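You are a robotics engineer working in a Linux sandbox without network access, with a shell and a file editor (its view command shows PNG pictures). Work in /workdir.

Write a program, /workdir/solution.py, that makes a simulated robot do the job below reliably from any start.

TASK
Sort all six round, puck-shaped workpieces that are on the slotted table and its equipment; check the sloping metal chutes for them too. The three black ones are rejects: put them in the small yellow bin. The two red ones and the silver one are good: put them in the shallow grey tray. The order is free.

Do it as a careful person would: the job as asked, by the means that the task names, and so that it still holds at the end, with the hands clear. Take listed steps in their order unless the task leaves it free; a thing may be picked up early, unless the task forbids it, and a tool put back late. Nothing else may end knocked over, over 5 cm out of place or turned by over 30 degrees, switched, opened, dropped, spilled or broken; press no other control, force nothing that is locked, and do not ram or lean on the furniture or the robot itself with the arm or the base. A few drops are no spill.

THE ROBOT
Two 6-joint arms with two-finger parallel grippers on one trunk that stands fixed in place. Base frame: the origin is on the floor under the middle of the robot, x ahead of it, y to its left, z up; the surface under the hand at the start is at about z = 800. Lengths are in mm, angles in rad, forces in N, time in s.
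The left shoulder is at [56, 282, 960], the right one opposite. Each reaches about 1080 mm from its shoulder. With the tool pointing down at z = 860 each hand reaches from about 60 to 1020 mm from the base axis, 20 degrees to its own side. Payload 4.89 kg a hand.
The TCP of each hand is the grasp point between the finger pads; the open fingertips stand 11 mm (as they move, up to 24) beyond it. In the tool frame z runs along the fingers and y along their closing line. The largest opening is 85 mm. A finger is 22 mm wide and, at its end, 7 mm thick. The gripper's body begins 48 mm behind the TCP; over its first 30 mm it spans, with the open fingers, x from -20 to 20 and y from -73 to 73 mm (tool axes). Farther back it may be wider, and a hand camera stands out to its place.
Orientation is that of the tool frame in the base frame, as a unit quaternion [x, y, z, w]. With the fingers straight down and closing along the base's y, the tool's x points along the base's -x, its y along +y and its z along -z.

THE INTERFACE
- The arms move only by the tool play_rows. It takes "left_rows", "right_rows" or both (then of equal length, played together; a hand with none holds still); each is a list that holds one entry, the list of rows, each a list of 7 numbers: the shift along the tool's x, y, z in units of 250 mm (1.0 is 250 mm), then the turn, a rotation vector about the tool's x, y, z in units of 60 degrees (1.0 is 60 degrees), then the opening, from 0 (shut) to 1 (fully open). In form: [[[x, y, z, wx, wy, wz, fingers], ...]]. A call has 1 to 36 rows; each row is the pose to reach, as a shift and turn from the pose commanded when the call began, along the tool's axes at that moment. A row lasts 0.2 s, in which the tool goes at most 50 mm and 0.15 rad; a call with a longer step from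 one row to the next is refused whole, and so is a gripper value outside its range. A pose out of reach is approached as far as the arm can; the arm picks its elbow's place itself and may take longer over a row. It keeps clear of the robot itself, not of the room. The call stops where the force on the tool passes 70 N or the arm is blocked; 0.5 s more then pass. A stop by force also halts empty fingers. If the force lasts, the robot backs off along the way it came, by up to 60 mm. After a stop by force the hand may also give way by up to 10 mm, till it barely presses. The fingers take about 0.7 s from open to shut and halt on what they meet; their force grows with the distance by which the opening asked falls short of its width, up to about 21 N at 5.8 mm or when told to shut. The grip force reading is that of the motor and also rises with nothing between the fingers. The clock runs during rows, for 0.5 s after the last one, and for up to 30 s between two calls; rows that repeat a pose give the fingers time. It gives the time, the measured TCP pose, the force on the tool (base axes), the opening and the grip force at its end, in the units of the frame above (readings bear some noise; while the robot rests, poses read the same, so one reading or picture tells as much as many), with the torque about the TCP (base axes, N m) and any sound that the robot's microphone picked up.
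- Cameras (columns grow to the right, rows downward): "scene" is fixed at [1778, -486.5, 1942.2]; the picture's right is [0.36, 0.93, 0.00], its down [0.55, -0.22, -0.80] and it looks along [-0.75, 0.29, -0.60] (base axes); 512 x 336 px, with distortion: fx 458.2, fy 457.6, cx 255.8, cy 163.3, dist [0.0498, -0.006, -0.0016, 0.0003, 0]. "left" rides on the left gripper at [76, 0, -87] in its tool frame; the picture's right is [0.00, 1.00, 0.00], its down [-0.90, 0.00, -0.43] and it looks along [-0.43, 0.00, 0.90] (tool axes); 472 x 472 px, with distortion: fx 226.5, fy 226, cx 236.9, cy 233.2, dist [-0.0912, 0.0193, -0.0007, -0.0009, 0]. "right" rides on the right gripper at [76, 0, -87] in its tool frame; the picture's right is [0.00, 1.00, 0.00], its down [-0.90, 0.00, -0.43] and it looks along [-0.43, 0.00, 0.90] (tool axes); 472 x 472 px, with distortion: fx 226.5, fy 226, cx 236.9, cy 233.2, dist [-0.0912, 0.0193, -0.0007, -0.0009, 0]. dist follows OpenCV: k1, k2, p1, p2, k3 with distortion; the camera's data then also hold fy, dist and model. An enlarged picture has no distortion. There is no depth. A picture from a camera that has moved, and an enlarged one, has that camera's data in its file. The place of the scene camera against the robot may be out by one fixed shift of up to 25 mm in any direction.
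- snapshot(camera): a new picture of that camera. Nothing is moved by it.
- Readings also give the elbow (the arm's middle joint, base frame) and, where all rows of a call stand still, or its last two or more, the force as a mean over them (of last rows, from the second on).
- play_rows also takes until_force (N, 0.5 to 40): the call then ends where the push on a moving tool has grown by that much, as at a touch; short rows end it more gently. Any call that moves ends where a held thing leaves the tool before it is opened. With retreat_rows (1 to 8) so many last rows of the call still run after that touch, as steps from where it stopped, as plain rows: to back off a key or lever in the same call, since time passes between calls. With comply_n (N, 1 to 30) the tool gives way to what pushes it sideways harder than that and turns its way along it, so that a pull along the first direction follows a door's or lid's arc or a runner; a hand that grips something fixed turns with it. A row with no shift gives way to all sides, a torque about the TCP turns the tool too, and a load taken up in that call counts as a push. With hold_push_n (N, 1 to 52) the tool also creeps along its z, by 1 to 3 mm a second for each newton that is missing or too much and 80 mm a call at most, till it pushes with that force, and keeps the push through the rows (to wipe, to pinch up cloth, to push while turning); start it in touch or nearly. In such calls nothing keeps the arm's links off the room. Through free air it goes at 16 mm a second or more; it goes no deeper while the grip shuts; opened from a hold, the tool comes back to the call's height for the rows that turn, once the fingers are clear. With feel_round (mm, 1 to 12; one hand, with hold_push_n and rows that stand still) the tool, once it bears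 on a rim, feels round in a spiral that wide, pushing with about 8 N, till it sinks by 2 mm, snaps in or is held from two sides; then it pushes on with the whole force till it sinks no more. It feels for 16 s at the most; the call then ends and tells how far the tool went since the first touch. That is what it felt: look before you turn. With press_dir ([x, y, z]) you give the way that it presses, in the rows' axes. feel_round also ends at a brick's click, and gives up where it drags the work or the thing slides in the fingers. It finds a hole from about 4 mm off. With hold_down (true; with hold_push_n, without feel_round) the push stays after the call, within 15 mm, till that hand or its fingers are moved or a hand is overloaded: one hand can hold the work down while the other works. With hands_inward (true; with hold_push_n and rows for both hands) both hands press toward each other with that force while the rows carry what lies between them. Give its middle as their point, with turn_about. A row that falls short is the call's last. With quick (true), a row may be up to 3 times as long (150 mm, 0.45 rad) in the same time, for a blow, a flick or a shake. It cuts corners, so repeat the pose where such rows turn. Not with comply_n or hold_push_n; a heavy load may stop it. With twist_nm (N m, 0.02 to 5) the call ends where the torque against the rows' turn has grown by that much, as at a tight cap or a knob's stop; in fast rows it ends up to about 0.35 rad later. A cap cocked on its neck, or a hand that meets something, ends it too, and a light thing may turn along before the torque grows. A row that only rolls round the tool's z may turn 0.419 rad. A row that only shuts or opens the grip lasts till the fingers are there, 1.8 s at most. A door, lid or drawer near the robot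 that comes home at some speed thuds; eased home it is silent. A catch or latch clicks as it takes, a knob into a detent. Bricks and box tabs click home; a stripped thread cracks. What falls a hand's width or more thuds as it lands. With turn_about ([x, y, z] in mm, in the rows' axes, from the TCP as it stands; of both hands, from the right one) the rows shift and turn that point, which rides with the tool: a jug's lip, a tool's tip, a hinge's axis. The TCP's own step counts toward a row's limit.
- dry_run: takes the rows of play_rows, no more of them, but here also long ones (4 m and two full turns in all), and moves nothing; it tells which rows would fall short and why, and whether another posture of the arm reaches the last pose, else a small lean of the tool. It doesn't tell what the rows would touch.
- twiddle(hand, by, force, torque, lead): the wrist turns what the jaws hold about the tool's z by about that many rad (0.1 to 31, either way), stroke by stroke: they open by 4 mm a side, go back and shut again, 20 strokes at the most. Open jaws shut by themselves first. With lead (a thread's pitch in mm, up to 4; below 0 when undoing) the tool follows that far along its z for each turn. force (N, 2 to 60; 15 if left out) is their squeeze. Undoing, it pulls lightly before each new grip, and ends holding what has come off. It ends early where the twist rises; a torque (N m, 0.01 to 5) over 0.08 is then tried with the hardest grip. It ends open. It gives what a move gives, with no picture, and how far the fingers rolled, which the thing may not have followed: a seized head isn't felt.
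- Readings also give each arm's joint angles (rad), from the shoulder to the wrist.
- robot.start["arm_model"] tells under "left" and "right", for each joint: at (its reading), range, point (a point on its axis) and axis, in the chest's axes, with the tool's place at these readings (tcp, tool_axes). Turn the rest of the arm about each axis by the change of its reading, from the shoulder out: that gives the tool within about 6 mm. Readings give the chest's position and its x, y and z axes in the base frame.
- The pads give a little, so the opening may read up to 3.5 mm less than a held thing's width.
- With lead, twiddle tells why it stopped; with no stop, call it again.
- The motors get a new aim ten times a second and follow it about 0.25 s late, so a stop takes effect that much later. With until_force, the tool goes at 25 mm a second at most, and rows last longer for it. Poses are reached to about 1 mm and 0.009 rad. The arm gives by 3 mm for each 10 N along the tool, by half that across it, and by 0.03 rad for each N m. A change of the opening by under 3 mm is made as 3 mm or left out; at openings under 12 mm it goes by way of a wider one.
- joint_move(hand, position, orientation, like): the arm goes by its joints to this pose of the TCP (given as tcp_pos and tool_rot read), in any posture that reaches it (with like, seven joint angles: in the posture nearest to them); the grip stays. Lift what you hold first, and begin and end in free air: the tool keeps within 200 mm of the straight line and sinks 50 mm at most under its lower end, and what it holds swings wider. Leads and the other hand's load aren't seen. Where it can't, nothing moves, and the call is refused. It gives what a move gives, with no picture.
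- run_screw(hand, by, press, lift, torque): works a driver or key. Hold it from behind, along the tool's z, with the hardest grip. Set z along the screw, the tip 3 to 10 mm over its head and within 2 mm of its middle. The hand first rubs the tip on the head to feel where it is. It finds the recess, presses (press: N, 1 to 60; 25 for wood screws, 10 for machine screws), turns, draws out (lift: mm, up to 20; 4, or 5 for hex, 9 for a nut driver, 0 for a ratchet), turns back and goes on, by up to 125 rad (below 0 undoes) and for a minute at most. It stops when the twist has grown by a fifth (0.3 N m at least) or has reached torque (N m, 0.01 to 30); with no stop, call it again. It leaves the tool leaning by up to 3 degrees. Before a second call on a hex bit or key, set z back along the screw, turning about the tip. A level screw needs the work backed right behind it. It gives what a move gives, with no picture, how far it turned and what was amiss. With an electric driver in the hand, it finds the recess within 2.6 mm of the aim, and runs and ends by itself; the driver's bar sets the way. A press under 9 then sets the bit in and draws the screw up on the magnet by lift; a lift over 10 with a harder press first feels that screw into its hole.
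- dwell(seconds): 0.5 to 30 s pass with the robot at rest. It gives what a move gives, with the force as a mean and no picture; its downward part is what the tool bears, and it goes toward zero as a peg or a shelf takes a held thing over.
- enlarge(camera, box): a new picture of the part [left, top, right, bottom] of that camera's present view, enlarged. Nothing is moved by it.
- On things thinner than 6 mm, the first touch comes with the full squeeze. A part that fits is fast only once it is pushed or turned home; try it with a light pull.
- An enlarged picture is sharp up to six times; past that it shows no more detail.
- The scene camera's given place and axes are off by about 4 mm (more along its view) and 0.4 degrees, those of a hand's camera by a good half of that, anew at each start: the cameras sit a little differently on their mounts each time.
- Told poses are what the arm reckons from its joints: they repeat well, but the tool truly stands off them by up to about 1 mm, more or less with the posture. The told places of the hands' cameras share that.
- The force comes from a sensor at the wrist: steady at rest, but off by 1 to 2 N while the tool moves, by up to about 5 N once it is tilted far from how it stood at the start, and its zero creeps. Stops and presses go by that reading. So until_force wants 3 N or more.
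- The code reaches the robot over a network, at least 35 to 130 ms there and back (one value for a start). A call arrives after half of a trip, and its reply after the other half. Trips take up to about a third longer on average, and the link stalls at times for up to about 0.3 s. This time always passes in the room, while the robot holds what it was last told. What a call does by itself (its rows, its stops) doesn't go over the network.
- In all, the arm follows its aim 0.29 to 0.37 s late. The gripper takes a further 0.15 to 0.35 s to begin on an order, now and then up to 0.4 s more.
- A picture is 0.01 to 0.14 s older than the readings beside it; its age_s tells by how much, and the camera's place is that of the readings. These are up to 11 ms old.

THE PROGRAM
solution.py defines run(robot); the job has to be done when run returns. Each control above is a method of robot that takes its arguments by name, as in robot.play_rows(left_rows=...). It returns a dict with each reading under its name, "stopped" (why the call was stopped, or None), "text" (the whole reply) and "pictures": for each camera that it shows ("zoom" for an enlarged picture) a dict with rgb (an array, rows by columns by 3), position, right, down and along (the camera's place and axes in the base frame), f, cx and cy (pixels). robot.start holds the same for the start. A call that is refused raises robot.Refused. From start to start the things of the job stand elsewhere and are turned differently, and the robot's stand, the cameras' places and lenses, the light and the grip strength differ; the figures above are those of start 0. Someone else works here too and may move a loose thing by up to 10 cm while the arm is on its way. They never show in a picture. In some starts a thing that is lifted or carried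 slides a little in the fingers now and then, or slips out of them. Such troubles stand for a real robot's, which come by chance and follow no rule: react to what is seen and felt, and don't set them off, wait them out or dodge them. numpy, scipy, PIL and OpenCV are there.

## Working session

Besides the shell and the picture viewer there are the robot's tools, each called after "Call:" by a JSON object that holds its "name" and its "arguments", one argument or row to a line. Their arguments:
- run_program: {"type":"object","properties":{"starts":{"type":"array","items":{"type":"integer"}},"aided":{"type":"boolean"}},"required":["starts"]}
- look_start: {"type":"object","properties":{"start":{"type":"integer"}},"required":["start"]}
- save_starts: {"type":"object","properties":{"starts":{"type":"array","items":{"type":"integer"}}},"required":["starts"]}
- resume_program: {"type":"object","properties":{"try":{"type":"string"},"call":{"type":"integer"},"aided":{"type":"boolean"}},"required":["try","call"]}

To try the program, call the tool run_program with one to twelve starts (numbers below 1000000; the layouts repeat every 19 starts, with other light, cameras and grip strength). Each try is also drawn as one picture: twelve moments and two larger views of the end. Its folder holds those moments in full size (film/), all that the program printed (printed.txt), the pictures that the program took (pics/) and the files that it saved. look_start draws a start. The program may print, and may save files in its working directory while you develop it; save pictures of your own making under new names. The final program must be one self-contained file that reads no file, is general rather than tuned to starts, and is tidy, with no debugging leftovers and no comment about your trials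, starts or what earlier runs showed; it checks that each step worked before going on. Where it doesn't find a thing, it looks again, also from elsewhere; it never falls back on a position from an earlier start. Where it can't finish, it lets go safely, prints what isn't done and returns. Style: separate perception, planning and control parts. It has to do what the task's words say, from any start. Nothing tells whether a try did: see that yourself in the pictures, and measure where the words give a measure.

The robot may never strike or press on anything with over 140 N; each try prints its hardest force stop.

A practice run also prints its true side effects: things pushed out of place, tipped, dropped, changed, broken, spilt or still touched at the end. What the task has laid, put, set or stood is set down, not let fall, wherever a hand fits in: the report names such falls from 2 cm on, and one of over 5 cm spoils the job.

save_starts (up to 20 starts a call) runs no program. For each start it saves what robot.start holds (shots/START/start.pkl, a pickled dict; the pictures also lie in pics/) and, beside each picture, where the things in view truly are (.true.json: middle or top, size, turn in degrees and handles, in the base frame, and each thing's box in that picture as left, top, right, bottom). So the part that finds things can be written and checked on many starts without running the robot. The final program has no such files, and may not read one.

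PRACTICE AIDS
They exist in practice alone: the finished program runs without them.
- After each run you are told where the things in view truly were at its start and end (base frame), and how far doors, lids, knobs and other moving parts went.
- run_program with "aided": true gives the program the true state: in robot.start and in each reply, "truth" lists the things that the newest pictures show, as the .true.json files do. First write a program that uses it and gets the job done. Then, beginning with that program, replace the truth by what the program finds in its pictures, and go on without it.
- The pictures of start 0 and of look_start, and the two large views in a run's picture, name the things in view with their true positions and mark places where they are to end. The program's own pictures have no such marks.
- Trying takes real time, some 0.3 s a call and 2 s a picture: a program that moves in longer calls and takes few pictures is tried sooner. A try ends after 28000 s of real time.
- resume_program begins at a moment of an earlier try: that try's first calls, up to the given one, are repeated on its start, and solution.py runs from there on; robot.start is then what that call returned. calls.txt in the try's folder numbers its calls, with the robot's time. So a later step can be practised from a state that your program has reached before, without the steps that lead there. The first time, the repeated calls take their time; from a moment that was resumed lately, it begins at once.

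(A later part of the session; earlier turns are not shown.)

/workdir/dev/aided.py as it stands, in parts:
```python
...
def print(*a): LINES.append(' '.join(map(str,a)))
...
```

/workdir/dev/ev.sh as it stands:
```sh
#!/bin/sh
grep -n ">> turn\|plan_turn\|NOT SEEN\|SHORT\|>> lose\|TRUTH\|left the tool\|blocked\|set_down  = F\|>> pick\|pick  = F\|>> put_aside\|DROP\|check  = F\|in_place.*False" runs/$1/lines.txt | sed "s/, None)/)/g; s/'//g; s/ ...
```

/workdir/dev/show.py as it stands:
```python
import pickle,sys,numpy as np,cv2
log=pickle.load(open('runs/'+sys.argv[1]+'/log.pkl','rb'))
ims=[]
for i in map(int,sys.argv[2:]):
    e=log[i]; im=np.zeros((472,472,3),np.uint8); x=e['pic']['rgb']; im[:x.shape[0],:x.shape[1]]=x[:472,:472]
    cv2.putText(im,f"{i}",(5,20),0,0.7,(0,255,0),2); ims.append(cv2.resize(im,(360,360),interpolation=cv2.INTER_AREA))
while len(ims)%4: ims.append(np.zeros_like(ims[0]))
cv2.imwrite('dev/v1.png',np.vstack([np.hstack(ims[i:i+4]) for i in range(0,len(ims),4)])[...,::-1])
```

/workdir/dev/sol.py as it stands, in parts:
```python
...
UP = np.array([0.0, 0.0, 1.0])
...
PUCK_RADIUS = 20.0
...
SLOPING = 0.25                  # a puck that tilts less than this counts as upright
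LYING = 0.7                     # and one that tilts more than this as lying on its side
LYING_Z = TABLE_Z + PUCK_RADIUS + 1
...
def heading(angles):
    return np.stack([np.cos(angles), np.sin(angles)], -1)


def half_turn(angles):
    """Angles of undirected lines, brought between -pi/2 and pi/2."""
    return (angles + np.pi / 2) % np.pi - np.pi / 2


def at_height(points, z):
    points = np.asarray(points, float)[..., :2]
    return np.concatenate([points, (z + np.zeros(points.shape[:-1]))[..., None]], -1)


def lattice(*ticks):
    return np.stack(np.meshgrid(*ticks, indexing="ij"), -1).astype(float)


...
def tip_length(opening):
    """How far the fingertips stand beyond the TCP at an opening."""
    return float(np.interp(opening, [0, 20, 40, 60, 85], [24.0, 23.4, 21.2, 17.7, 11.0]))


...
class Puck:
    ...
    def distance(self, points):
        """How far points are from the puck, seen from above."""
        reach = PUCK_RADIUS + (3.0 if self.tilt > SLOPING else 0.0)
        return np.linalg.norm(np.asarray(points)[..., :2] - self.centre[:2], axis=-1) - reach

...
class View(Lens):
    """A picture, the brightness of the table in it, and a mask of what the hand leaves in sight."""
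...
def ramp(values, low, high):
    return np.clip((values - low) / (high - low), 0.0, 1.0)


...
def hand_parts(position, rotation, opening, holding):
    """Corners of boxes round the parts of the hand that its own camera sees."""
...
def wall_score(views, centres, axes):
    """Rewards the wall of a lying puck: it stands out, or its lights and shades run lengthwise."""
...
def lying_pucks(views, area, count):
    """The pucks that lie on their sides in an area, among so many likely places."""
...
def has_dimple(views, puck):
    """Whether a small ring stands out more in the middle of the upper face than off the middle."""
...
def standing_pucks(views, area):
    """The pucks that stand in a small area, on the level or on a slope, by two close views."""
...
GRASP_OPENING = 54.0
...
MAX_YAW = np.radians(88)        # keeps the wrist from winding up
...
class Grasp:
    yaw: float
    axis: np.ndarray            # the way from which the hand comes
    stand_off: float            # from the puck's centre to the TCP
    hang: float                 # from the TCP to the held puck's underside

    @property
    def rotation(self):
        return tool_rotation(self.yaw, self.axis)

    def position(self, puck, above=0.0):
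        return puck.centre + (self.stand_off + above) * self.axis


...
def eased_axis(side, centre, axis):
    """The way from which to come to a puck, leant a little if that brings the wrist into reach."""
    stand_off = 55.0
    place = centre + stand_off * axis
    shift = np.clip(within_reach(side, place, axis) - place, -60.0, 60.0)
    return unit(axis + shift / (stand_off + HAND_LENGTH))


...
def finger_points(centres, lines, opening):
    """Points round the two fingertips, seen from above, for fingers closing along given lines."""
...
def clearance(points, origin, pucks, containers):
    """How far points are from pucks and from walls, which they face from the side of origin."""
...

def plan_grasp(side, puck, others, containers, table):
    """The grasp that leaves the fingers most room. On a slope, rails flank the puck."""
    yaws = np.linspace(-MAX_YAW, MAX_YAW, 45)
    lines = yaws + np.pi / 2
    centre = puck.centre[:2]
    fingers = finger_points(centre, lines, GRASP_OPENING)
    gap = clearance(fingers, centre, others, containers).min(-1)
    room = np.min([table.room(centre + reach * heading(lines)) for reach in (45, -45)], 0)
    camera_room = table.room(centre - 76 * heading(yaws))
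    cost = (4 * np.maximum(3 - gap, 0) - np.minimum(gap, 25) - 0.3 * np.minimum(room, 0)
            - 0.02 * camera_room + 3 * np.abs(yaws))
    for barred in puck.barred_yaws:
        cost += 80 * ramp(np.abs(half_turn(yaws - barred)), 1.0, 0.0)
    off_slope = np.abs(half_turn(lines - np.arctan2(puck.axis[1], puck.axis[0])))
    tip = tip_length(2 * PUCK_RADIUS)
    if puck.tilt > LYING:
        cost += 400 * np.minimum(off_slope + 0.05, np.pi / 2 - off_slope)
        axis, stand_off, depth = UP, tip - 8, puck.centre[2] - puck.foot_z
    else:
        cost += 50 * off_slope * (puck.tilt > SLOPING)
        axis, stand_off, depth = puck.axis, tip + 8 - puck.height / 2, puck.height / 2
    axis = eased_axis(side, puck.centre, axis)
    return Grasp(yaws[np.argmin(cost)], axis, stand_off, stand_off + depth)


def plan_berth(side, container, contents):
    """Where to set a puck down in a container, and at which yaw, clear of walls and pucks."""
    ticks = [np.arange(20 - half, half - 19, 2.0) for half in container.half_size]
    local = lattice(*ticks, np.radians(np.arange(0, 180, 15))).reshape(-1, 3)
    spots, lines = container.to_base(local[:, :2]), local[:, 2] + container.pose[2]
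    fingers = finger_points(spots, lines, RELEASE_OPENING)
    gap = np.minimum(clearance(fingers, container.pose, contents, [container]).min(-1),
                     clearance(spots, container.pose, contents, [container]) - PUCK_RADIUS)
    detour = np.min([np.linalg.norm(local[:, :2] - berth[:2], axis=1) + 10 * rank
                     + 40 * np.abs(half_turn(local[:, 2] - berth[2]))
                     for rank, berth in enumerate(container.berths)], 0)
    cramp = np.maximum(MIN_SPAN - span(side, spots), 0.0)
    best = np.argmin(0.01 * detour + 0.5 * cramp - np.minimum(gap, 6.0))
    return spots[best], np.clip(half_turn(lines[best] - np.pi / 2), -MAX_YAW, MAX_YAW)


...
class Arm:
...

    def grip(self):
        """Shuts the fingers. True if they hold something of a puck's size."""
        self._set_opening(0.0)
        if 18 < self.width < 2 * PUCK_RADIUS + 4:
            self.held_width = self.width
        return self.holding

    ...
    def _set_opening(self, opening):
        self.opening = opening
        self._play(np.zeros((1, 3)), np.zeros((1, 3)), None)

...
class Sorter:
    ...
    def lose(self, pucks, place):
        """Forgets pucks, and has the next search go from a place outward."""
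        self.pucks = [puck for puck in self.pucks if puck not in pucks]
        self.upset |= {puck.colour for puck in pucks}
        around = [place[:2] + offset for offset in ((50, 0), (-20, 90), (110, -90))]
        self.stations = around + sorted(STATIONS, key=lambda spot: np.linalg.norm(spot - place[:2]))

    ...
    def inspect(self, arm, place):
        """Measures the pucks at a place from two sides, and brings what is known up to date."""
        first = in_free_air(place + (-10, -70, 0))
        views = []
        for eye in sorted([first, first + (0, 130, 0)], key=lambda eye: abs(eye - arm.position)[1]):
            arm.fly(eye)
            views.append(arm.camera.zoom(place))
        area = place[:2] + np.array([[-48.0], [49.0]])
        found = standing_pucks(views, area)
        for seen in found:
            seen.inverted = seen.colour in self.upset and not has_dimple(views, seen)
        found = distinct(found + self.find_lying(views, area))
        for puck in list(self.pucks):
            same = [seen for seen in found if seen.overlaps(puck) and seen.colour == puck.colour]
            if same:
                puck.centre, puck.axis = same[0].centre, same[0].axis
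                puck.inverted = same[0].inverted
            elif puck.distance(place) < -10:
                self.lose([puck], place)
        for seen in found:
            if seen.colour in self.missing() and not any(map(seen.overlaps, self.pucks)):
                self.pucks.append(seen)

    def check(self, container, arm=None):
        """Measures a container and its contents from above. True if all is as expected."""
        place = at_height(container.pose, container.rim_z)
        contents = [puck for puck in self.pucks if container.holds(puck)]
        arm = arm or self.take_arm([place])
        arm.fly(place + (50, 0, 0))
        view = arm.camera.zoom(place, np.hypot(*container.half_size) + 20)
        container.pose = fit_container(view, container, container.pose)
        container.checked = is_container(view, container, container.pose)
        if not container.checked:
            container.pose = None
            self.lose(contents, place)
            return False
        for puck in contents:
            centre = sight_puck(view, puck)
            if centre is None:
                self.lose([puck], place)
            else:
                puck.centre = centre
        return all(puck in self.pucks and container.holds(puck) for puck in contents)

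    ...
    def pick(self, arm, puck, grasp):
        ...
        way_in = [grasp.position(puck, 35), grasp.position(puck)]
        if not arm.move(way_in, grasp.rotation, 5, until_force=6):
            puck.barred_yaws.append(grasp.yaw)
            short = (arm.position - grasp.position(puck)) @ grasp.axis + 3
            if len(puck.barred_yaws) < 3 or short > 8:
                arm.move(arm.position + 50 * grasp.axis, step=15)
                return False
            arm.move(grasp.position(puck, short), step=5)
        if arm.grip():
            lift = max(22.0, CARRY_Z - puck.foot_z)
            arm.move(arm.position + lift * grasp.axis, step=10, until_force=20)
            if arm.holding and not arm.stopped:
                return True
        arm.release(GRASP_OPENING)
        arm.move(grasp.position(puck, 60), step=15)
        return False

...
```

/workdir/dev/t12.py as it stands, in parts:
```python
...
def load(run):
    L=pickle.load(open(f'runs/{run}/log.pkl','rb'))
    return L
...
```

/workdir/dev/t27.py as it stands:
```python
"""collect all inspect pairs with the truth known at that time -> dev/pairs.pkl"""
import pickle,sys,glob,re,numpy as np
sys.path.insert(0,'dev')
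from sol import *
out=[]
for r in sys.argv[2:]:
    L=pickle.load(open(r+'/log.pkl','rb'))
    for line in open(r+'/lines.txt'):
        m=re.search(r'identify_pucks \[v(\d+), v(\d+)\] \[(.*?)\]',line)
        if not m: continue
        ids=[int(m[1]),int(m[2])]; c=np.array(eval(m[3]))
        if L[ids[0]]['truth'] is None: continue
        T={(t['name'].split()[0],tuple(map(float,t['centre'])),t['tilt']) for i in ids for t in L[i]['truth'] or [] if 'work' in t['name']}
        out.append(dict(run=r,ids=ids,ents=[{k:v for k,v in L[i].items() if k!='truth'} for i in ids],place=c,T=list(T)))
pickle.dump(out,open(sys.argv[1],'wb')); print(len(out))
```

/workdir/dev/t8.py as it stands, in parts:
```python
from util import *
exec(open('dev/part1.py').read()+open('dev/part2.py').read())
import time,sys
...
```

```bash
cd /workdir; f=runs/022_start43/lines.txt; sed -n '810,822p;1455,1468p;1516,1548p' $f | cut -c1-175; sed -n '126,150p' $f | grep -v "#" | cut -c1-260; python3 dev/show.py 022_start43 $(sed -n '800,820p' $f | grep -o "v[0-9][0-9]*" | tr -d v | sort -un) $(sed -n '126,145p' $f | grep -o "v[0-9][0-9]*" | tr -d v | sort -un)
```

```text
>> pick  left <red [399.8, 499.9, 821.0] t88 s0.68> <yaw -12>
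      #351 t768.2 l n4 [399.6, 500.2, 1100.0] w85.1 F[-0.3, 0.3, -0.4] 
      #352 t770.1 l n6 [399.7, 499.8, 964.1] w54.4 F[-0.2, 0.2, -0.3] 
      #353 t774.0 l n8 [399.8, 500.0, 884.4] w54.4 F[-0.1, 0.6, -0.6] 
     is_puck <red [401.7, 498.9, 821.0] t88 s0.64> con 1.00 plain 0.15 True
   sight_puck v142 <red [399.8, 499.9, 821.0] t88 s0.68> = [401.7, 498.9, 821.0]
      #355 t777.1 l n11 [401.7, 499.0, 842.1] w54.4 F[-0.3, -0.3, -0.1] STOP stopped in row 11 (left hand): the force on the tool changed
      #356 t779.0 l n6 [402.0, 498.8, 891.9] w54.4 F[-0.2, 0.9, -0.7] 
   pick  = False
>> transfer  <silver [742.2, -124.9, 821.0] t84 s0.44>
>> inspect  left [742.2, -124.9, 821.0]
      #357 t783.9 l n21 [723.8, -59.1, 1101.0] w85.1 F[-0.6, 0.4, -1.1] 
      TRUTH [('silver', (305, 340, 826), 37, None)]
>> pick  left <black [250.7, 12.3, 831.3] t0 s0.52> <yaw -12>
      #607 t1388.4 l n8 [281.5, 12.4, 1100.0] w85.1 F[-0.4, 0.6, -0.7] 
      #608 t1390.1 l n5 [251.1, 13.0, 980.3] w54.4 F[-0.4, 0.7, -1.1] 
      #609 t1394.0 l n9 [251.3, 12.4, 899.5] w54.4 F[-0.5, 1.1, -0.2] 
     is_puck <black [245.9, 19.0, 828.8] t0 s0.34> con 0.68 plain 0.11 True
   sight_puck v276 <black [250.7, 12.3, 831.3] t0 s0.52> = [245.9, 19.0, 831.3]
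      #611 t1397.2 l n11 [245.6, 18.7, 850.3] w54.1 F[-0.5, 1.6, 0.6] 
      #612 t1398.9 l n1 [245.8, 18.7, 850.4] w0.0 F[-0.2, 0.3, 1.7] 
      #613 t1400.8 l n1 [245.7, 18.4, 849.4] w53.8 F[-0.3, 0.3, -0.5] 
      #614 t1402.9 l n7 [245.2, 19.5, 909.4] w53.8 F[-0.3, 0.4, -1.2] 
   pick  = False
>> transfer  <black [245.9, 19.0, 831.3] t0 s0.52>
>> inspect  left [245.9, 19.0, 831.3]
      #615 t1405.4 l n9 [280.7, 77.9, 1099.6] w85.1 F[0.0, 0.5, -0.5] 
   lying_pucks [v282, v283] [[352.7, 451.7], [449.7, 548.7]] 5 = [<red [399.9, 500.0, 821.0] t88 s0.66>]
   plan_grasp  = <yaw 80>
>> pick  left <red [399.9, 500.0, 821.0] t88 s0.68> <yaw 80>
      #633 t1442.9 l n4 [399.9, 500.2, 1100.2] w85.1 F[-0.4, 0.7, -0.8] 
      #634 t1446.2 l n13 [399.9, 500.5, 964.7] w54.4 F[-0.5, 0.8, -0.7] 
      #635 t1450.2 l n9 [400.4, 500.0, 883.5] w54.4 F[-0.4, 0.4, -0.4] 
     is_puck <red [400.0, 499.3, 823.5] t88 s0.62> con 0.96 plain 0.27 True
   sight_puck v284 <red [399.9, 500.0, 821.0] t88 s0.68> = [400.0, 499.3, 821.0]
      #637 t1453.1 l n10 [400.0, 499.4, 834.6] w54.4 F[-0.6, 0.2, -0.8] 
      #638 t1458.8 l n1 [399.9, 499.3, 835.7] w27.5 F[0.0, -0.1, 1.3] 
      #639 t1461.5 l n6 [399.5, 499.3, 885.8] w28.5 F[0.2, 1.1, -3.2] 
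   pick  = True
>> turn  left <red [400.0, 499.3, 821.0] t88 s0.68> <yaw 80>
   plan_turn  = [[390.0, 250.0], -1.20, [0.3, -0.8, 0.5]]
>> carry  left <red [400.0, 499.3, 821.0] t88 s0.68> <yaw 80> [390.0, 250.0] -1.20
      #640 t1466.7 l n22 [389.9, 250.5, 885.8] w28.2 F[-1.4, 0.4, -2.9] 
   carry  = True
      #641 t1469.0 l n8 [390.1, 249.9, 886.7] w28.2 F[-0.9, 0.7, -3.0] 
>> set_down  left <red [400.0, 499.3, 821.0] t88 s0.68> <yaw 80> 800.00
      #642 t1471.2 l n5 [388.9, 249.5, 856.9] w28.2 F[-2.2, -0.8, -1.1] STOP stopped in row 5 (left hand): the force on the tool changed 
      #643 t1472.7 l n4 [391.2, 251.2, 886.8] w28.2 F[-1.1, 1.0, -3.3] 
   set_down  = False
   turn  = False
>> put_aside  left <red [400.0, 499.3, 821.0] t88 s0.68> <yaw 80>
   plan_rest  = [570.0, 260.0]
>> carry  left <red [400.0, 499.3, 821.0] t88 s0.68> <yaw 80> [570.0, 260.0] 0.00
      #644 t1476.2 l n14 [570.5, 259.8, 886.5] w0.0 F[-0.6, 0.7, -0.7] 
   carry  = False
   put_aside  = False
>> lose  [<red [400.0, 499.3, 821.0] t88 s0.68>] [570.5, 259.8, 886.5]
>> survey [620.5, 259.8]
      #645 t1478.5 l n8 [620.5, 260.1, 1099.8] w85.1 F[-0.5, 0.5, -0.7] 
      TRUTH [('grey s', (473, 309, 835), 12, -172.0), ('grey s', (474, 309, 828), None, -172.0), ('red wo', (383, 312, 830), 88, None), ('red wo', (418, 359, 830), 12, None), 
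>> lose  [<silver [226.0, 230.6, 809.1] t0 s0.53>] [270.7, 332.7, 880.8]
>> survey [320.7, 332.7]
      TRUTH [('silver', (305, 339, 826), 41, None)]
   puck_leads  = [<red [325.9, 250.9, 813.8] t0 s1.01>, <red [451.5, 245.9, 805.9] t0 s1.00>, <black [389.1, -34.1, 801.2] t0 s0.94>, <black [473.4, 42.4, 801.2] t0 s0.92>, <silver [276.8, 299.3, 821.1] t0 s0.31>, <black [187.9, 282.4, 817.1] t0 s0.28>, <silve
     is_puck <red [452.5, 245.5, 821.0] t63 s0.49> con 0.65 plain 0.10 True
     is_puck <red [315.8, 254.4, 821.0] t81 s0.50> con 0.88 plain 0.06 True
     is_puck <red [335.4, 242.6, 821.0] t66 s0.40> con 0.48 plain 0.07 False
     is_puck <red [453.2, 245.3, 821.0] t74 s0.45> con 0.62 plain 0.10 True
     is_puck <black [387.8, -30.5, 821.0] t89 s0.53> con 0.24 plain 0.16 False
   lying_pucks [v29] [[170.0, -450.0], [1010.0, 750.0]] 5 = [<red [315.8, 254.4, 821.0] t81 s0.50>, <red [452.5, 245.5, 821.0] t63 s0.49>]
   puck_leads  = [<silver [276.4, 299.7, 824.0] t0 s0.32>, <silver [277.1, 551.9, 824.0] t0 s0.31>, <silver [364.6, 298.8, 830.1] t0 s0.31>, <silver [367.3, 551.1, 824.3] t0 s0.31>, <silver [320.9, 298.8, 827.1] t0 s0.30>, <silver [321.8, 550.5, 825.7] t0 s0.2
     is_puck <silver [274.7, 516.2, 821.0] t88 s0.43> con 0.03 plain 0.33 True
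     is_puck <silver [378.3, 305.4, 821.0] t88 s0.49> con 0.02 plain 0.76 False
     is_puck <silver [275.4, 505.8, 821.0] t89 s0.33> con 0.00 plain 0.11 False
     is_puck <silver [429.1, 693.9, 821.0] t85 s0.33> con 0.04 plain 0.16 False
   lying_pucks [v30] [[170.0, -450.0], [1010.0, 750.0]] 5 = [<silver [274.7, 516.2, 821.0] t88 s0.43>]
>> survey [250.7, 422.7]
   puck_leads  = [<red [451.9, 244.1, 804.0] t0 s1.04>, <red [326.4, 250.3, 810.5] t0 s1.04>, <black [471.9, 42.6, 802.6] t0 s0.82>, <black [382.4, -14.1, 799.2] t0 s0.49>, <silver [313.8, 335.5, 777.0] t0 s0.41>, <black [185.7, 299.0, 825.3] t0 s0.26>, <black
     is_puck <red [451.5, 244.6, 821.0] t66 s0.52> con 0.51 plain 0.15 True
     is_puck <red [327.3, 247.4, 821.0] t62 s0.49> con 0.83 plain 0.12 True
     is_puck <red [323.3, 269.0, 821.0] t90 s0.35> con 0.67 plain 0.49 False
     is_puck <red [424.8, 259.5, 821.0] t83 s0.34> con 0.64 plain 0.28 False
     is_puck <black [390.0, -34.3, 821.0] t82 s0.40> con 0.22 plain 0.03 False
```

View /workdir/dev/v1.png

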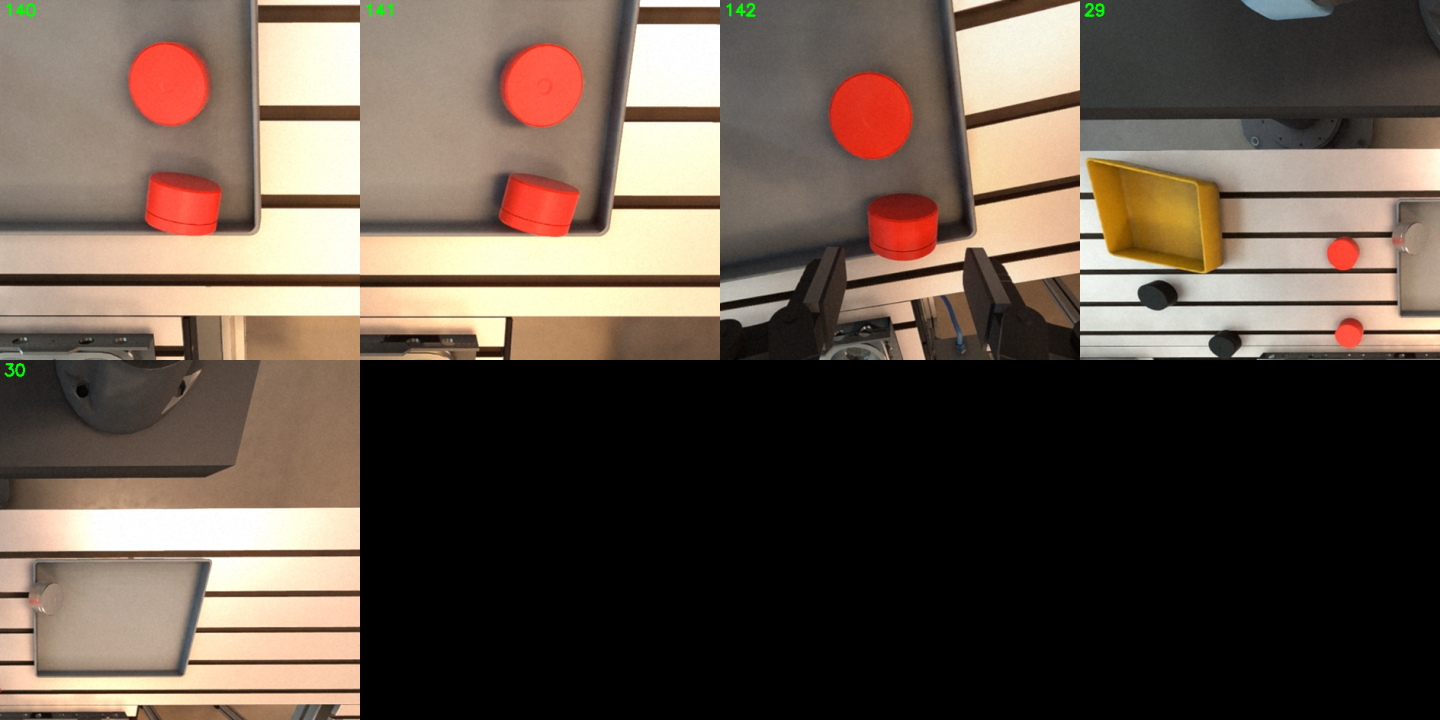

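```bash
cd /workdir; for r in 35 36 50; do echo == $r; dev/ev.sh 022_start$r | grep -v "plan_turn\|>> turn" | grep -v ", 8[5-9][0-9]), [0-9])\]" | tail -n +2 | cut -c1-130; done; cat runs/0{15,17,19,21,22}_*/lines.txt | grep -A1 " n1 .*w[1-4][0-9]\.[0-9]" | grep -B0 -o " n1 .* w[1-4][0-9]\.[0-9]" | grep -o "w.*" | sort | uniq -c | tr '\n' ' '
```

```text
== 35
62:>> pick  right <black [872.1, -179.7, 845.0] t0 s0.50> <yaw -88>
77:DROP at [466.0, -120.0, 896.6] inset -8.90
79:>> lose  [<black [872.5, -178.2, 845.0] t0 s0.50>] [466.1, -119.9, 896.5]
82:      TRUTH [(black , (512, -157, 811), 180)]
109:>> pick  left <silver [328.2, 129.7, 814.1] t0 s0.52> <yaw 0>
123:DROP at [383.4, 366.4, 880.9] inset 10.25
125:>> lose  [<silver [327.1, 128.0, 814.1] t0 s0.52>] [383.5, 366.4, 880.9]
128:      TRUTH [(silver, (384, 425, 816), 180)]
155:>> pick  left <black [343.2, 284.6, 812.6] t0 s0.76> <yaw 0>
180:      TRUTH [(black , (424, -112, 815), 0)]
193:>> pick  left <red [414.3, 68.5, 813.8] t0 s0.79> <yaw 0>
207:DROP at [401.4, 348.5, 880.9] inset -8.72
209:>> lose  [<red [414.7, 67.3, 813.8] t0 s0.79>] [401.4, 348.5, 880.9]
212:      TRUTH [(red wo, (398, 278, 812), 180)]
242:>> pick  left <red [470.2, 146.6, 814.3] t0 s0.79> <yaw 0>
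266:      TRUTH [(red wo, (393, 532, 816), 0)]
287:>> pick  right <black [872.2, -222.6, 853.7] t32 s0.46> <yaw 0>
312:      TRUTH [(black , (384, -85, 815), 0)]
329:>> pick  right <black [513.0, -157.0, 811.8] t0I s0.69> <yaw 0>
356:      TRUTH [(black , (326, 45, 820), 90)]
365:>> pick  right <black [326.0, 44.5, 821.0] t89 s0.69> <yaw 52>
392:      TRUTH [(black , (321, 39, 811), 0)]
401:>> pick  right <black [321.1, 39.9, 812.1] t0 s0.69> <yaw 0>
425:      TRUTH [(black , (427, -64, 815), 0)]
445:>> pick  left <silver [384.1, 426.6, 815.8] t0I s0.56> <yaw 44>
472:      TRUTH [(silver, (346, 196, 820), 90)]
480:>> pick  left <silver [346.2, 197.8, 821.0] t88 s0.56> <yaw -52>
507:      TRUTH [(silver, (344, 198, 812), 0)]
515:>> pick  left <silver [344.4, 200.0, 813.5] t0 s0.56> <yaw 0>
539:      TRUTH [(silver, (393, 403, 816), 0)]
559:>> pick  left <red [398.4, 280.1, 813.7] t0I s0.70> <yaw 0>
586:      TRUTH [(red wo, (344, 194, 820), 90)]
596:>> pick  left <red [344.2, 195.2, 821.0] t88 s0.70> <yaw -52>
623:      TRUTH [(red wo, (346, 196, 812), 0)]
631:>> pick  left <red [346.0, 197.6, 814.1] t0 s0.70> <yaw 0>
655:      TRUTH [(red wo, (391, 468, 816), 0)]
== 36
64:>> pick  right <black [870.4, -131.2, 843.0] t0 s0.65> <yaw -88>
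79:DROP at [348.8, -55.0, 895.6] inset 6.83
81:>> lose  [<black [870.4, -128.2, 843.0] t0 s0.65>] [348.7, -55.0, 895.5]
84:      TRUTH [(black , (347, -41, 824), 90), (black , (872, -174, 852), 30)]
113:>> pick  left <red [390.7, 129.3, 812.9] t0 s0.73> <yaw 80>
127:DROP at [391.6, 180.2, 880.9] inset 6.14
129:>> lose  [<red [388.1, 129.8, 812.9] t0 s0.73>] [391.7, 180.1, 880.9]
132:      TRUTH [(red wo, (392, 180, 835), 3)]
157:>> pick  left <red [393.5, 178.0, 835.9] t0 s0.73> <yaw 88>
181:      TRUTH [(red wo, (393, 221, 816), 0)]
196:>> pick  left <black [480.6, 118.2, 811.8] t0 s0.74> <yaw -40>
221:      TRUTH [(black , (287, -9, 815), 0)]
230:>> pick  left <silver [492.9, -105.0, 814.2] t0 s0.54> <yaw 0>
244:DROP at [421.3, 170.2, 880.0] inset -4.18
246:>> lose  [<silver [494.6, -105.2, 814.2] t0 s0.54>] [421.3, 170.1, 880.1]
249:      TRUTH [(red wo, (393, 222, 816), 0), (silver, (419, 162, 823), 41)]
312:>> lose  [<red [394.9, 219.6, 817.5] t0 s0.73>] [392.3, 284.9, 822.0]
313:   check  = False
348:>> pick  left <red [510.0, 1.1, 813.2] t0 s0.81> <yaw 0>
372:      TRUTH [(red wo, (390, 352, 816), 0), (silver, (419, 162, 822), 41)]
390:>> lose  [<silver [420.2, 160.3, 823.5] t40 s0.63>] [420.2, 160.3, 823.5]
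461:>> lose  [<silver [424.9, 150.1, 820.2] t31 s0.43>] [424.9, 150.1, 820.2]
545:>> lose  [<silver [420.3, 160.1, 823.9] t40 s0.60>] [420.3, 160.1, 823.9]
619:>> pick  left <silver [420.3, 160.1, 822.8] t40 s0.63> <yaw -84>
643:      TRUTH [(silver, (391, 288, 816), 0)]
664:>> pick  right <black [870.5, -174.2, 850.9] t29 s0.53> <yaw 0>
689:      TRUTH [(black , (332, 8, 815), 0)]
709:>> pick  right <black [346.4, -42.0, 821.0] t88 s0.57> <yaw -60>
736:      TRUTH [(black , (428, -177, 811), 0)]
746:>> pick  right <black [426.1, -177.1, 811.2] t0 s0.57> <yaw 0>
770:      TRUTH [(black , (316, -50, 815), 0)]
== 50
64:>> pick  right <black [441.7, 7.4, 811.4] t0 s0.69> <yaw 0>
79:DROP at [329.5, -160.5, 896.7] inset 6.20
81:>> lose  [<black [441.4, 7.1, 811.4] t0 s0.69>] [329.6, -160.4, 896.7]
84:      TRUTH [(black , (297, -212, 815), 180)]
116:>> pick  right <black [821.9, -229.4, 844.3] t0 s0.46> <yaw -88>
141:      TRUTH [(black , (345, -222, 815), 0)]
155:>> pick  left <silver [311.1, 66.2, 813.4] t0 s0.56> <yaw 0>
169:DROP at [306.4, 145.1, 880.8] inset 6.20
171:>> lose  [<silver [310.5, 67.0, 813.4] t0 s0.56>] [306.4, 145.0, 880.8]
174:      TRUTH [(silver, (307, 179, 824), 90)]
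278:>> lose  [<silver [306.9, 177.9, 821.0] t88 s0.46>] [297.4, 248.5, 822.0]
279:   check  = False
383:>> pick  left <red [444.1, 201.3, 811.9] t0 s0.79> <yaw 0>
397:DROP at [367.2, 259.5, 881.3] inset 10.08
399:>> lose  [<red [444.3, 201.7, 811.9] t0 s0.79>] [367.2, 259.5, 881.3]
402:      TRUTH [(red wo, (329, 260, 824), 90)]
429:>> lose  [<silver [306.8, 177.7, 821.0] t89 s0.47>] [297.7, 248.3, 822.0]
432:   check  = False
605:>> pick  left <red [448.6, -199.0, 812.9] t0 s0.72> <yaw 0>
629:      TRUTH [(red wo, (297, 311, 816), 0)]
636:>> lose  [<silver [307.0, 177.6, 821.0] t89 s0.47>] [297.6, 248.8, 822.0]
637:   check  = False
826:>> pick  right <black [822.2, -272.9, 851.8] t29 s0.47> <yaw 0>
851:      TRUTH [(black , (327, -183, 815), 0)]
875:>> pick  right <black [296.9, -211.9, 814.9] t0I s0.70> <yaw 24>
902:      TRUTH [(black , (345, -223, 815), 0), (black , (387, -99, 820), 90)]
909:>> pick  right <black [389.1, -98.8, 821.0] t90 s0.70> <yaw 68>
936:      TRUTH [(black , (385, -105, 811), 0)]
944:>> pick  right <black [384.5, -104.4, 811.4] t0 s0.70> <yaw 0>
968:      TRUTH [(black , (291, -222, 815), 0)]
990:>> pick  left <silver [306.7, 177.8, 821.0] t89 s0.48> <yaw -88>
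995:   pick  = False
1010:>> pick  left <red [328.8, 258.8, 821.0] t89 s0.71> <yaw 0>
1037:      TRUTH [(red wo, (324, 53, 812), 0)]
1049:>> pick  left <red [323.2, 52.5, 811.4] t0 s0.71> <yaw 0>
1073:      TRUTH [(red wo, (299, 249, 816), 0)]
1081:>> lose  [<silver [306.7, 177.8, 821.0] t89 s0.48>] [297.4, 248.4, 822.0]
1082:   check  = False
1271:>> pick  left <silver [306.8, 177.6, 821.0] t90 s0.47> <yaw -88>
1277:   pick  = False
1291:>> pick  left <silver [306.8, 177.8, 821.0] t89 s0.47> <yaw -88>
1318:      TRUTH [(silver, (305, 55, 812), 0)]
1329:>> pick  left <silver [303.9, 54.2, 813.4] t0 s0.47> <yaw 0>
1339:   pick  = False
1343:      TRUTH [(silver, (250, 32, 812), 0)]
1353:>> lose  [<silver [303.6, 55.1, 813.4] t0 s0.47>] [303.6, 55.1, 813.4]
1379:>> pick  left <silver [249.3, 31.5, 814.4] t0 s0.57> <yaw 0>
1403:      TRUTH [(silver, (300, 184, 816), 0)]
      1 w25.3       1 w27.5       1 w39.2       6 w39.5      21 w39.6      15 w39.7       8 w39.8       8 w39.9      82 w40.0      11 w40.1       7 w40.2       1 w40.3       1 w40.4       1 w40.6       1 w42.2      21 w46.7      18 w46.8       4 w47.1      35 w47.2       1 w47.3       3 w47.4      28 w47.5       6 w47.6      31 w47.7 
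```

```bash
cd /workdir; f=runs/022_start50/lines.txt; sed -n '270,279p;990,995p;1271,1277p' $f | grep -v "#"| cut -c1-175; grep -n "lying_pucks.*<silver" $f | cut -c1-200 | head -20;  cat runs/0{07,09,10,11,12,13,14}_*/lines.txt | grep -o " n1 .* w\(3\|4[0-5]\|2\)[0-9.]* " | grep -o "w.*" | sort | uniq -c | tr -s ' \n' ' '; python3 dev/show.py 022_start50 $(sed -n '266,279p;985,995p' $f | grep -o "v[0-9][0-9]*" | tr -d v | sort -un)
```

```text
     is_puck <silver [343.5, 153.4, 821.0] t85 s0.44> con 0.00 plain 0.14 False
   lying_pucks [v51, v52] [[257.6, 131.3], [354.6, 228.3]] 5 = [<silver [306.9, 177.9, 821.0] t88 s0.46>]
>> transfer  <red [444.1, 201.3, 811.9] t0 s0.79>
>> check  <grey tray [297.4, 248.5, -90.1]>
   is_container v53 <grey tray [297.7, 248.3, -90.1]> [297.7, 248.3, -1.6] = True
     is_puck <silver [303.9, 178.2, 821.0] t88 s0.30> con 0.00 plain 0.25 False
   sight_puck v53 <silver [306.9, 177.9, 821.0] t88 s0.46> = None
>> lose  [<silver [306.9, 177.9, 821.0] t88 s0.46>] [297.4, 248.5, 822.0]
   check  = False
>> pick  left <silver [306.7, 177.8, 821.0] t89 s0.48> <yaw -88>
   sight_puck v176 <silver [306.7, 177.8, 821.0] t89 s0.48> = None
   pick  = False
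>> pick  left <silver [306.8, 177.6, 821.0] t90 s0.47> <yaw -88>
     is_puck <silver [305.2, 174.9, 818.5] t90 s0.31> con 0.00 plain 0.06 False
   sight_puck v223 <silver [306.8, 177.6, 821.0] t90 s0.47> = None
   pick  = False
90:   lying_pucks [v23] [[170.0, -450.0], [1010.0, 750.0]] 5 = [<silver [512.9, -175.6, 821.0] t88 s0.53>]
97:   lying_pucks [v24] [[170.0, -450.0], [1010.0, 750.0]] 5 = [<silver [514.2, -175.6, 821.0] t89 s0.54>]
187:   lying_pucks [v35] [[170.0, -450.0], [1010.0, 750.0]] 5 = [<silver [306.5, 178.0, 821.0] t89 s0.46>]
216:   lying_pucks [v41] [[170.0, -450.0], [1010.0, 750.0]] 5 = [<silver [522.7, 36.1, 821.0] t89 s0.54>, <silver [305.9, 178.2, 821.0] t90 s0.50>, <red [446.7, 204.9, 821.0] t54 s0.50>]
232:   lying_pucks [v44] [[170.0, -450.0], [1010.0, 750.0]] 5 = [<red [450.3, 203.8, 821.0] t69 s0.49>, <silver [307.1, 178.2, 821.0] t89 s0.47>]
259:   lying_pucks [v50] [[170.0, -450.0], [1010.0, 750.0]] 5 = [<silver [305.6, 179.3, 821.0] t87 s0.54>, <red [445.3, 207.5, 821.0] t72 s0.52>]
271:   lying_pucks [v51, v52] [[257.6, 131.3], [354.6, 228.3]] 5 = [<silver [306.9, 177.9, 821.0] t88 s0.46>]
314:   lying_pucks [v61] [[170.0, -450.0], [1010.0, 750.0]] 5 = [<red [445.8, -174.2, 821.0] t87 s0.49>, <silver [455.4, -224.7, 821.0] t89 s0.47>]
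321:   lying_pucks [v62] [[170.0, -450.0], [1010.0, 750.0]] 5 = [<silver [306.4, 176.9, 821.0] t90 s0.49>]
348:   lying_pucks [v68] [[170.0, -450.0], [1010.0, 750.0]] 5 = [<silver [306.7, 177.6, 821.0] t90 s0.47>]
361:   lying_pucks [v71] [[170.0, -450.0], [1010.0, 750.0]] 5 = [<silver [238.8, 379.7, 821.0] t89 s0.49>]
380:   lying_pucks [v74, v75] [[258.4, 128.9], [355.4, 225.9]] 5 = [<silver [306.8, 177.7, 821.0] t89 s0.47>]
467:   lying_pucks [v90] [[170.0, -450.0], [1010.0, 750.0]] 5 = [<red [445.9, -174.8, 821.0] t87 s0.49>, <silver [456.0, -225.5, 821.0] t89 s0.47>]
517:   lying_pucks [v100] [[170.0, -450.0], [1010.0, 750.0]] 5 = [<silver [238.3, 379.4, 821.0] t89 s0.49>]
590:   lying_pucks [v116] [[170.0, -450.0], [1010.0, 750.0]] 5 = [<red [327.6, 261.0, 821.0] t89 s0.70>, <silver [305.4, 179.5, 821.0] t88 s0.56>]
602:   lying_pucks [v117, v118] [[257.4, 131.5], [354.4, 228.5]] 5 = [<silver [307.0, 177.6, 821.0] t89 s0.47>]
723:   lying_pucks [v139] [[170.0, -450.0], [1010.0, 750.0]] 5 = [<silver [238.4, 379.1, 821.0] t88 s0.51>]
800:   lying_pucks [v155] [[170.0, -450.0], [1010.0, 750.0]] 5 = [<red [326.7, 259.9, 821.0] t90 s0.74>, <silver [305.4, 181.0, 821.0] t87 s0.55>]
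812:   lying_pucks [v156, v157] [[257.4, 133.0], [354.4, 230.0]] 5 = [<silver [306.8, 177.7, 821.0] t89 s0.48>]
988:   lying_pucks [v174, v175] [[258.8, 129.7], [355.8, 226.7]] 5 = [<silver [306.7, 177.8, 821.0] t89 s0.45>]
 6 w39.5 12 w39.6 16 w39.9 50 w40.0 cat: 'runs/012_*/lines.txt': No such file or directory
```

View /workdir/dev/v1.png

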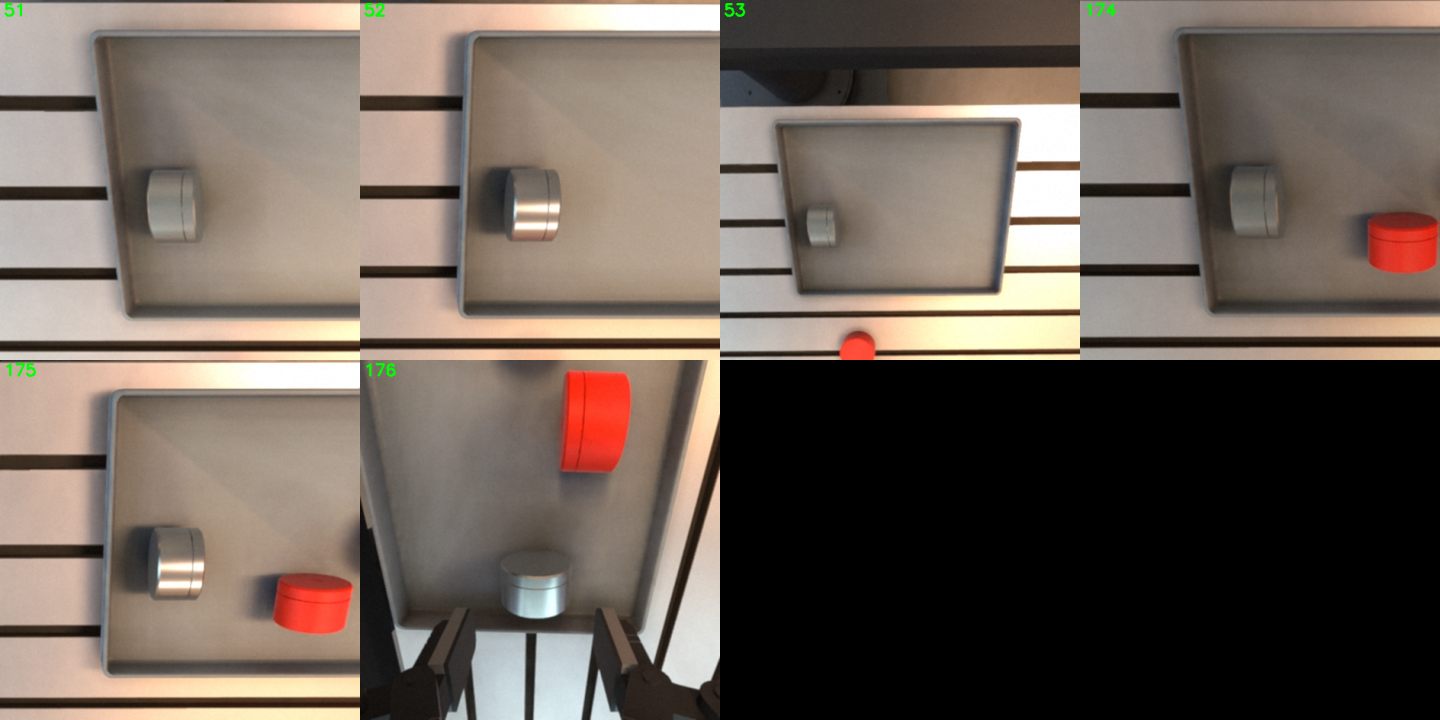

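```bash
cd /workdir; python3 - <<'E'
def sub(f,a,b):
    s=open(f).read(); assert s.count(a)==1,(f,a,s.count(a)); open(f,'w').write(s.replace(a,b))
sub('dev/part1.py','LYING = 0.7 ','LYING = 0.9 ')
f='dev/part5.py'
sub(f,'''    def grip(self):
        """Shuts the fingers. True if they hold something of a puck's size."""
        self._set_opening(0.0)
        if 18 < self.width < 2 * PUCK_RADIUS + 4:
''','''    def grip(self, sizes):
        """Shuts the fingers. True if they hold a thing of one of these sizes, and nothing more."""
        self._set_opening(0.0)
        if any(-4.0 < self.width - size < 1.4 for size in sizes):
''')
sub(f,'if arm.grip():','if arm.grip([2 * PUCK_RADIUS, puck.height]):')
sub(f,'''        if centre is None:
            return False
        puck.centre = centre
        way_in''','''        if centre is not None:
            puck.centre = centre
        elif puck.tilt < LYING:     # one view is often too little for a lying puck
            return False
        way_in''')
sub(f,'''            if centre is None:
                self.lose([puck], place)
''','''            if centre is None:
                self.inspect(arm, puck.centre)
''')
sub(f,'''        for puck in list(self.pucks):
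            same =''','''        for puck in [puck for puck in self.pucks if puck.distance(place) < -10]:
            same =''')
sub(f,'''            elif puck.distance(place) < -10:
''','''            else:
''')
f='dev/part4.py'
sub(f,'''    hang: float                 # from the TCP to the held puck's underside
''','''    hang: float                 # from the TCP to the held puck's underside
    aside: np.ndarray           # from the puck's centre to between the fingers
''')
sub(f,'return puck.centre + (self.stand_off + above) * self.axis','return puck.centre + self.aside + (self.stand_off + above) * self.axis')
s=open(f).read()
a=s.index('def plan_grasp('); b=s.index('def plan_berth(')
s=s[:a]+'''def plan_grasp(side, puck, others, containers, table):
    """The grasp that leaves the fingers most room. On a slope, rails flank the puck."""
    shifts = [0.0, -6.0, 6.0] if puck.tipped else [0.0]
    yaws, shifts = lattice(np.linspace(-MAX_YAW, MAX_YAW, 45), shifts).reshape(-1, 2).T
    lines, asides = yaws + np.pi / 2, shifts[:, None] * heading(yaws)
    centre = puck.centre[:2]
    fingers = finger_points(centre + asides, lines, GRASP_OPENING)
    gap = clearance(fingers, centre, others, containers).min(-1)
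    room = np.min([table.room(centre + reach * heading(lines)) for reach in (45, -45)], 0)
    camera_room = table.room(centre - 76 * heading(yaws))
    cost = (4 * np.maximum(3 - gap, 0) - np.minimum(gap, 25) - 0.3 * np.minimum(room, 0)
            - 0.02 * camera_room + 3 * np.abs(yaws) + 1.5 * np.abs(shifts))
    for barred in puck.barred_yaws:
        cost += 80 * ramp(np.abs(half_turn(yaws - barred)), 1.0, 0.0)
    off_slope = np.abs(half_turn(lines - np.arctan2(puck.axis[1], puck.axis[0])))
    tip = tip_length(2 * PUCK_RADIUS)
    if puck.tilt > LYING:
        cost += 400 * np.minimum(off_slope + 0.05, np.pi / 2 - off_slope)
        axis, stand_off, depth = UP, tip - 8, puck.centre[2] - puck.foot_z
    else:
        cost += 50 * off_slope * (puck.tilt > SLOPING)
        axis, stand_off, depth = puck.axis, tip + 8 - puck.height / 2, puck.height / 2
    best = np.argmin(cost)
    return Grasp(yaws[best], eased_axis(side, puck.centre, axis), stand_off, stand_off + depth,
                 at_height(asides[best], 0.0))


'''+s[b:]
open(f,'w').write(s)
E
sh dev/build.sh; sed -i 's/identify_pucks \\\[v(\\d+), v(\\d+)\\\] \\\[(.\*?)\\\]/(?:identify|standing)_pucks \\[v(\\d+), v(\\d+)\\] \\[+(.*?)\\]/' dev/t27.py; sed -i "s/c=np.array(eval(m\[3\]))/c=np.array(eval(m[3])); c=c if len(c)==3 else np.r_[c+48,820]/" dev/t27.py; grep -n "re.search" dev/t27.py; python3 dev/t27.py dev/pairs2.pkl runs/022_*
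cat > dev/t37.py <<'E'
import pickle,sys,time,numpy as np
sys.path.insert(0,'dev')
from sol import *
from multiprocessing import Pool
def mk(e): return View(e['pic'],e['white'],hand_parts(e['p'],e['R'],e['w'],e['holding']))
P=pickle.load(open(sys.argv[1],'rb'))
def work(n):
    c=P[n]; V=[mk(e) for e in c['ents']]; area=c['place'][:2]+np.array([[-48.],[49.]])
    return [(p,wall_score(V,p.centre[None],p.axis[None])[0]) for p in lying_pucks(V,area,5)]+[(p,has_dimple(V,p)) for p in standing_pucks(V,area)]
if __name__=='__main__':
    with Pool(2) as pool: R=pool.map(work,range(len(P)),4)
    st={}
    for n,(c,F) in enumerate(zip(P,R)):
        for f,x in F:
            m=[t for t in c['T'] if np.linalg.norm(np.array(t[1])-f.centre)<12 and t[0]==f.colour and abs(min(t[2],180-t[2])-np.degrees(f.tilt))<15]
            if not m: print('FALSE',n,c['run'][5:],f.colour,f.centre.round(),f't{np.degrees(f.tilt):.0f} s{f.score:.2f} {x:.2f} d{np.abs(f.centre-c["place"])[:2].max():.0f}',[t for t in c['T'] if np.linalg.norm(np.array(t[1])-f.centre)<40])
            elif f.tilt>LYING: st.setdefault(f.colour,[]).append((f.score,x,np.linalg.norm((np.array(m[0][1])-f.centre)[:2])))
            elif x==(m[0][2]>120): print('DIMPLE',n,f.colour,m[0],x,f'd{np.abs(f.centre-c["place"])[:2].max():.0f}')
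        for t in c['T']:
            if np.abs(np.array(t[1])-c['place'])[:2].max()<35 and not any(np.linalg.norm(np.array(t[1])-f.centre)<12 for f,_ in F): print('MISS',n,c['run'][5:],t,c['place'])
    for k,a in st.items(): print(k,len(a),np.min(a,0).round(2),np.median(a,0).round(2),np.max(a,0).round(2))
E
time python3 dev/t37.py dev/pairs2.pkl
```

```text
1319 dev/sol.py
9:        m=re.search(r'(?:identify|standing)_pucks \[v(\d+), v(\d+)\] \[+(.*?)\]',line)
173
FALSE 27 022_start36 silver [425. 151. 816.] t29 s0.44 1.00 d9 [('silver', (419.0, 162.0, 822.0), 41)]
MISS 27 022_start36 ('silver', (419.0, 162.0, 822.0), 41) [420.2 160.3 820. ]
FALSE 28 022_start36 silver [425. 150. 821.] t31 s0.43 1.00 d8 [('silver', (419.0, 162.0, 822.0), 41)]
MISS 28 022_start36 ('silver', (419.0, 162.0, 822.0), 41) [419.  157.7 820. ]
MISS 29 022_start36 ('silver', (419.0, 162.0, 822.0), 41) [424.9 150.1 820. ]
MISS 30 022_start36 ('silver', (419.0, 162.0, 822.0), 41) [420.9 148.9 820. ]
MISS 32 022_start36 ('silver', (419.0, 162.0, 822.0), 41) [420.3 160.1 820. ]
MISS 45 022_start43 ('silver', (305.0, 339.0, 826.0), 41) [307.1 349.2 820. ]
FALSE 64 022_start43 silver [ 742. -125.  821.] t84 s0.44 0.22 d37 []
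FALSE 81 022_start43 silver [ 703. -125.  821.] t84 s0.45 0.21 d53 []
FALSE 115 022_start43 black [250. -10. 821.] t84 s0.42 0.41 d29 [('black', (250.0, -4.0, 815.0), 0)]
FALSE 122 022_start43 red [765.  94. 821.] t86 s0.60 0.49 d5 [('red', (764.0, 93.0, 833.0), 94)]
MISS 122 022_start43 ('red', (764.0, 93.0, 833.0), 94) [766.2  88.8 820. ]
FALSE 123 022_start43 red [765.  93. 821.] t86 s0.59 0.49 d1 [('red', (765.0, 92.0, 833.0), 94)]
MISS 123 022_start43 ('red', (765.0, 92.0, 833.0), 94) [766.9  93.5 820. ]
FALSE 161 022_start50 red [318.  52. 821.] t81 s0.43 0.50 d12 [('red', (324.0, 53.0, 812.0), 0)]
black 5 [0.45 0.31 0.46] [0.53 0.34 1.54] [0.57 0.4  2.09]
silver 9 [0.44 0.24 1.23] [0.47 0.26 1.35] [0.58 0.41 1.82]
red 9 [0.51 0.47 0.41] [0.67 0.5  1.47] [0.71 0.5  1.77]
real	4m39.871s
user	9m0.720s
sys	0m10.449s
```

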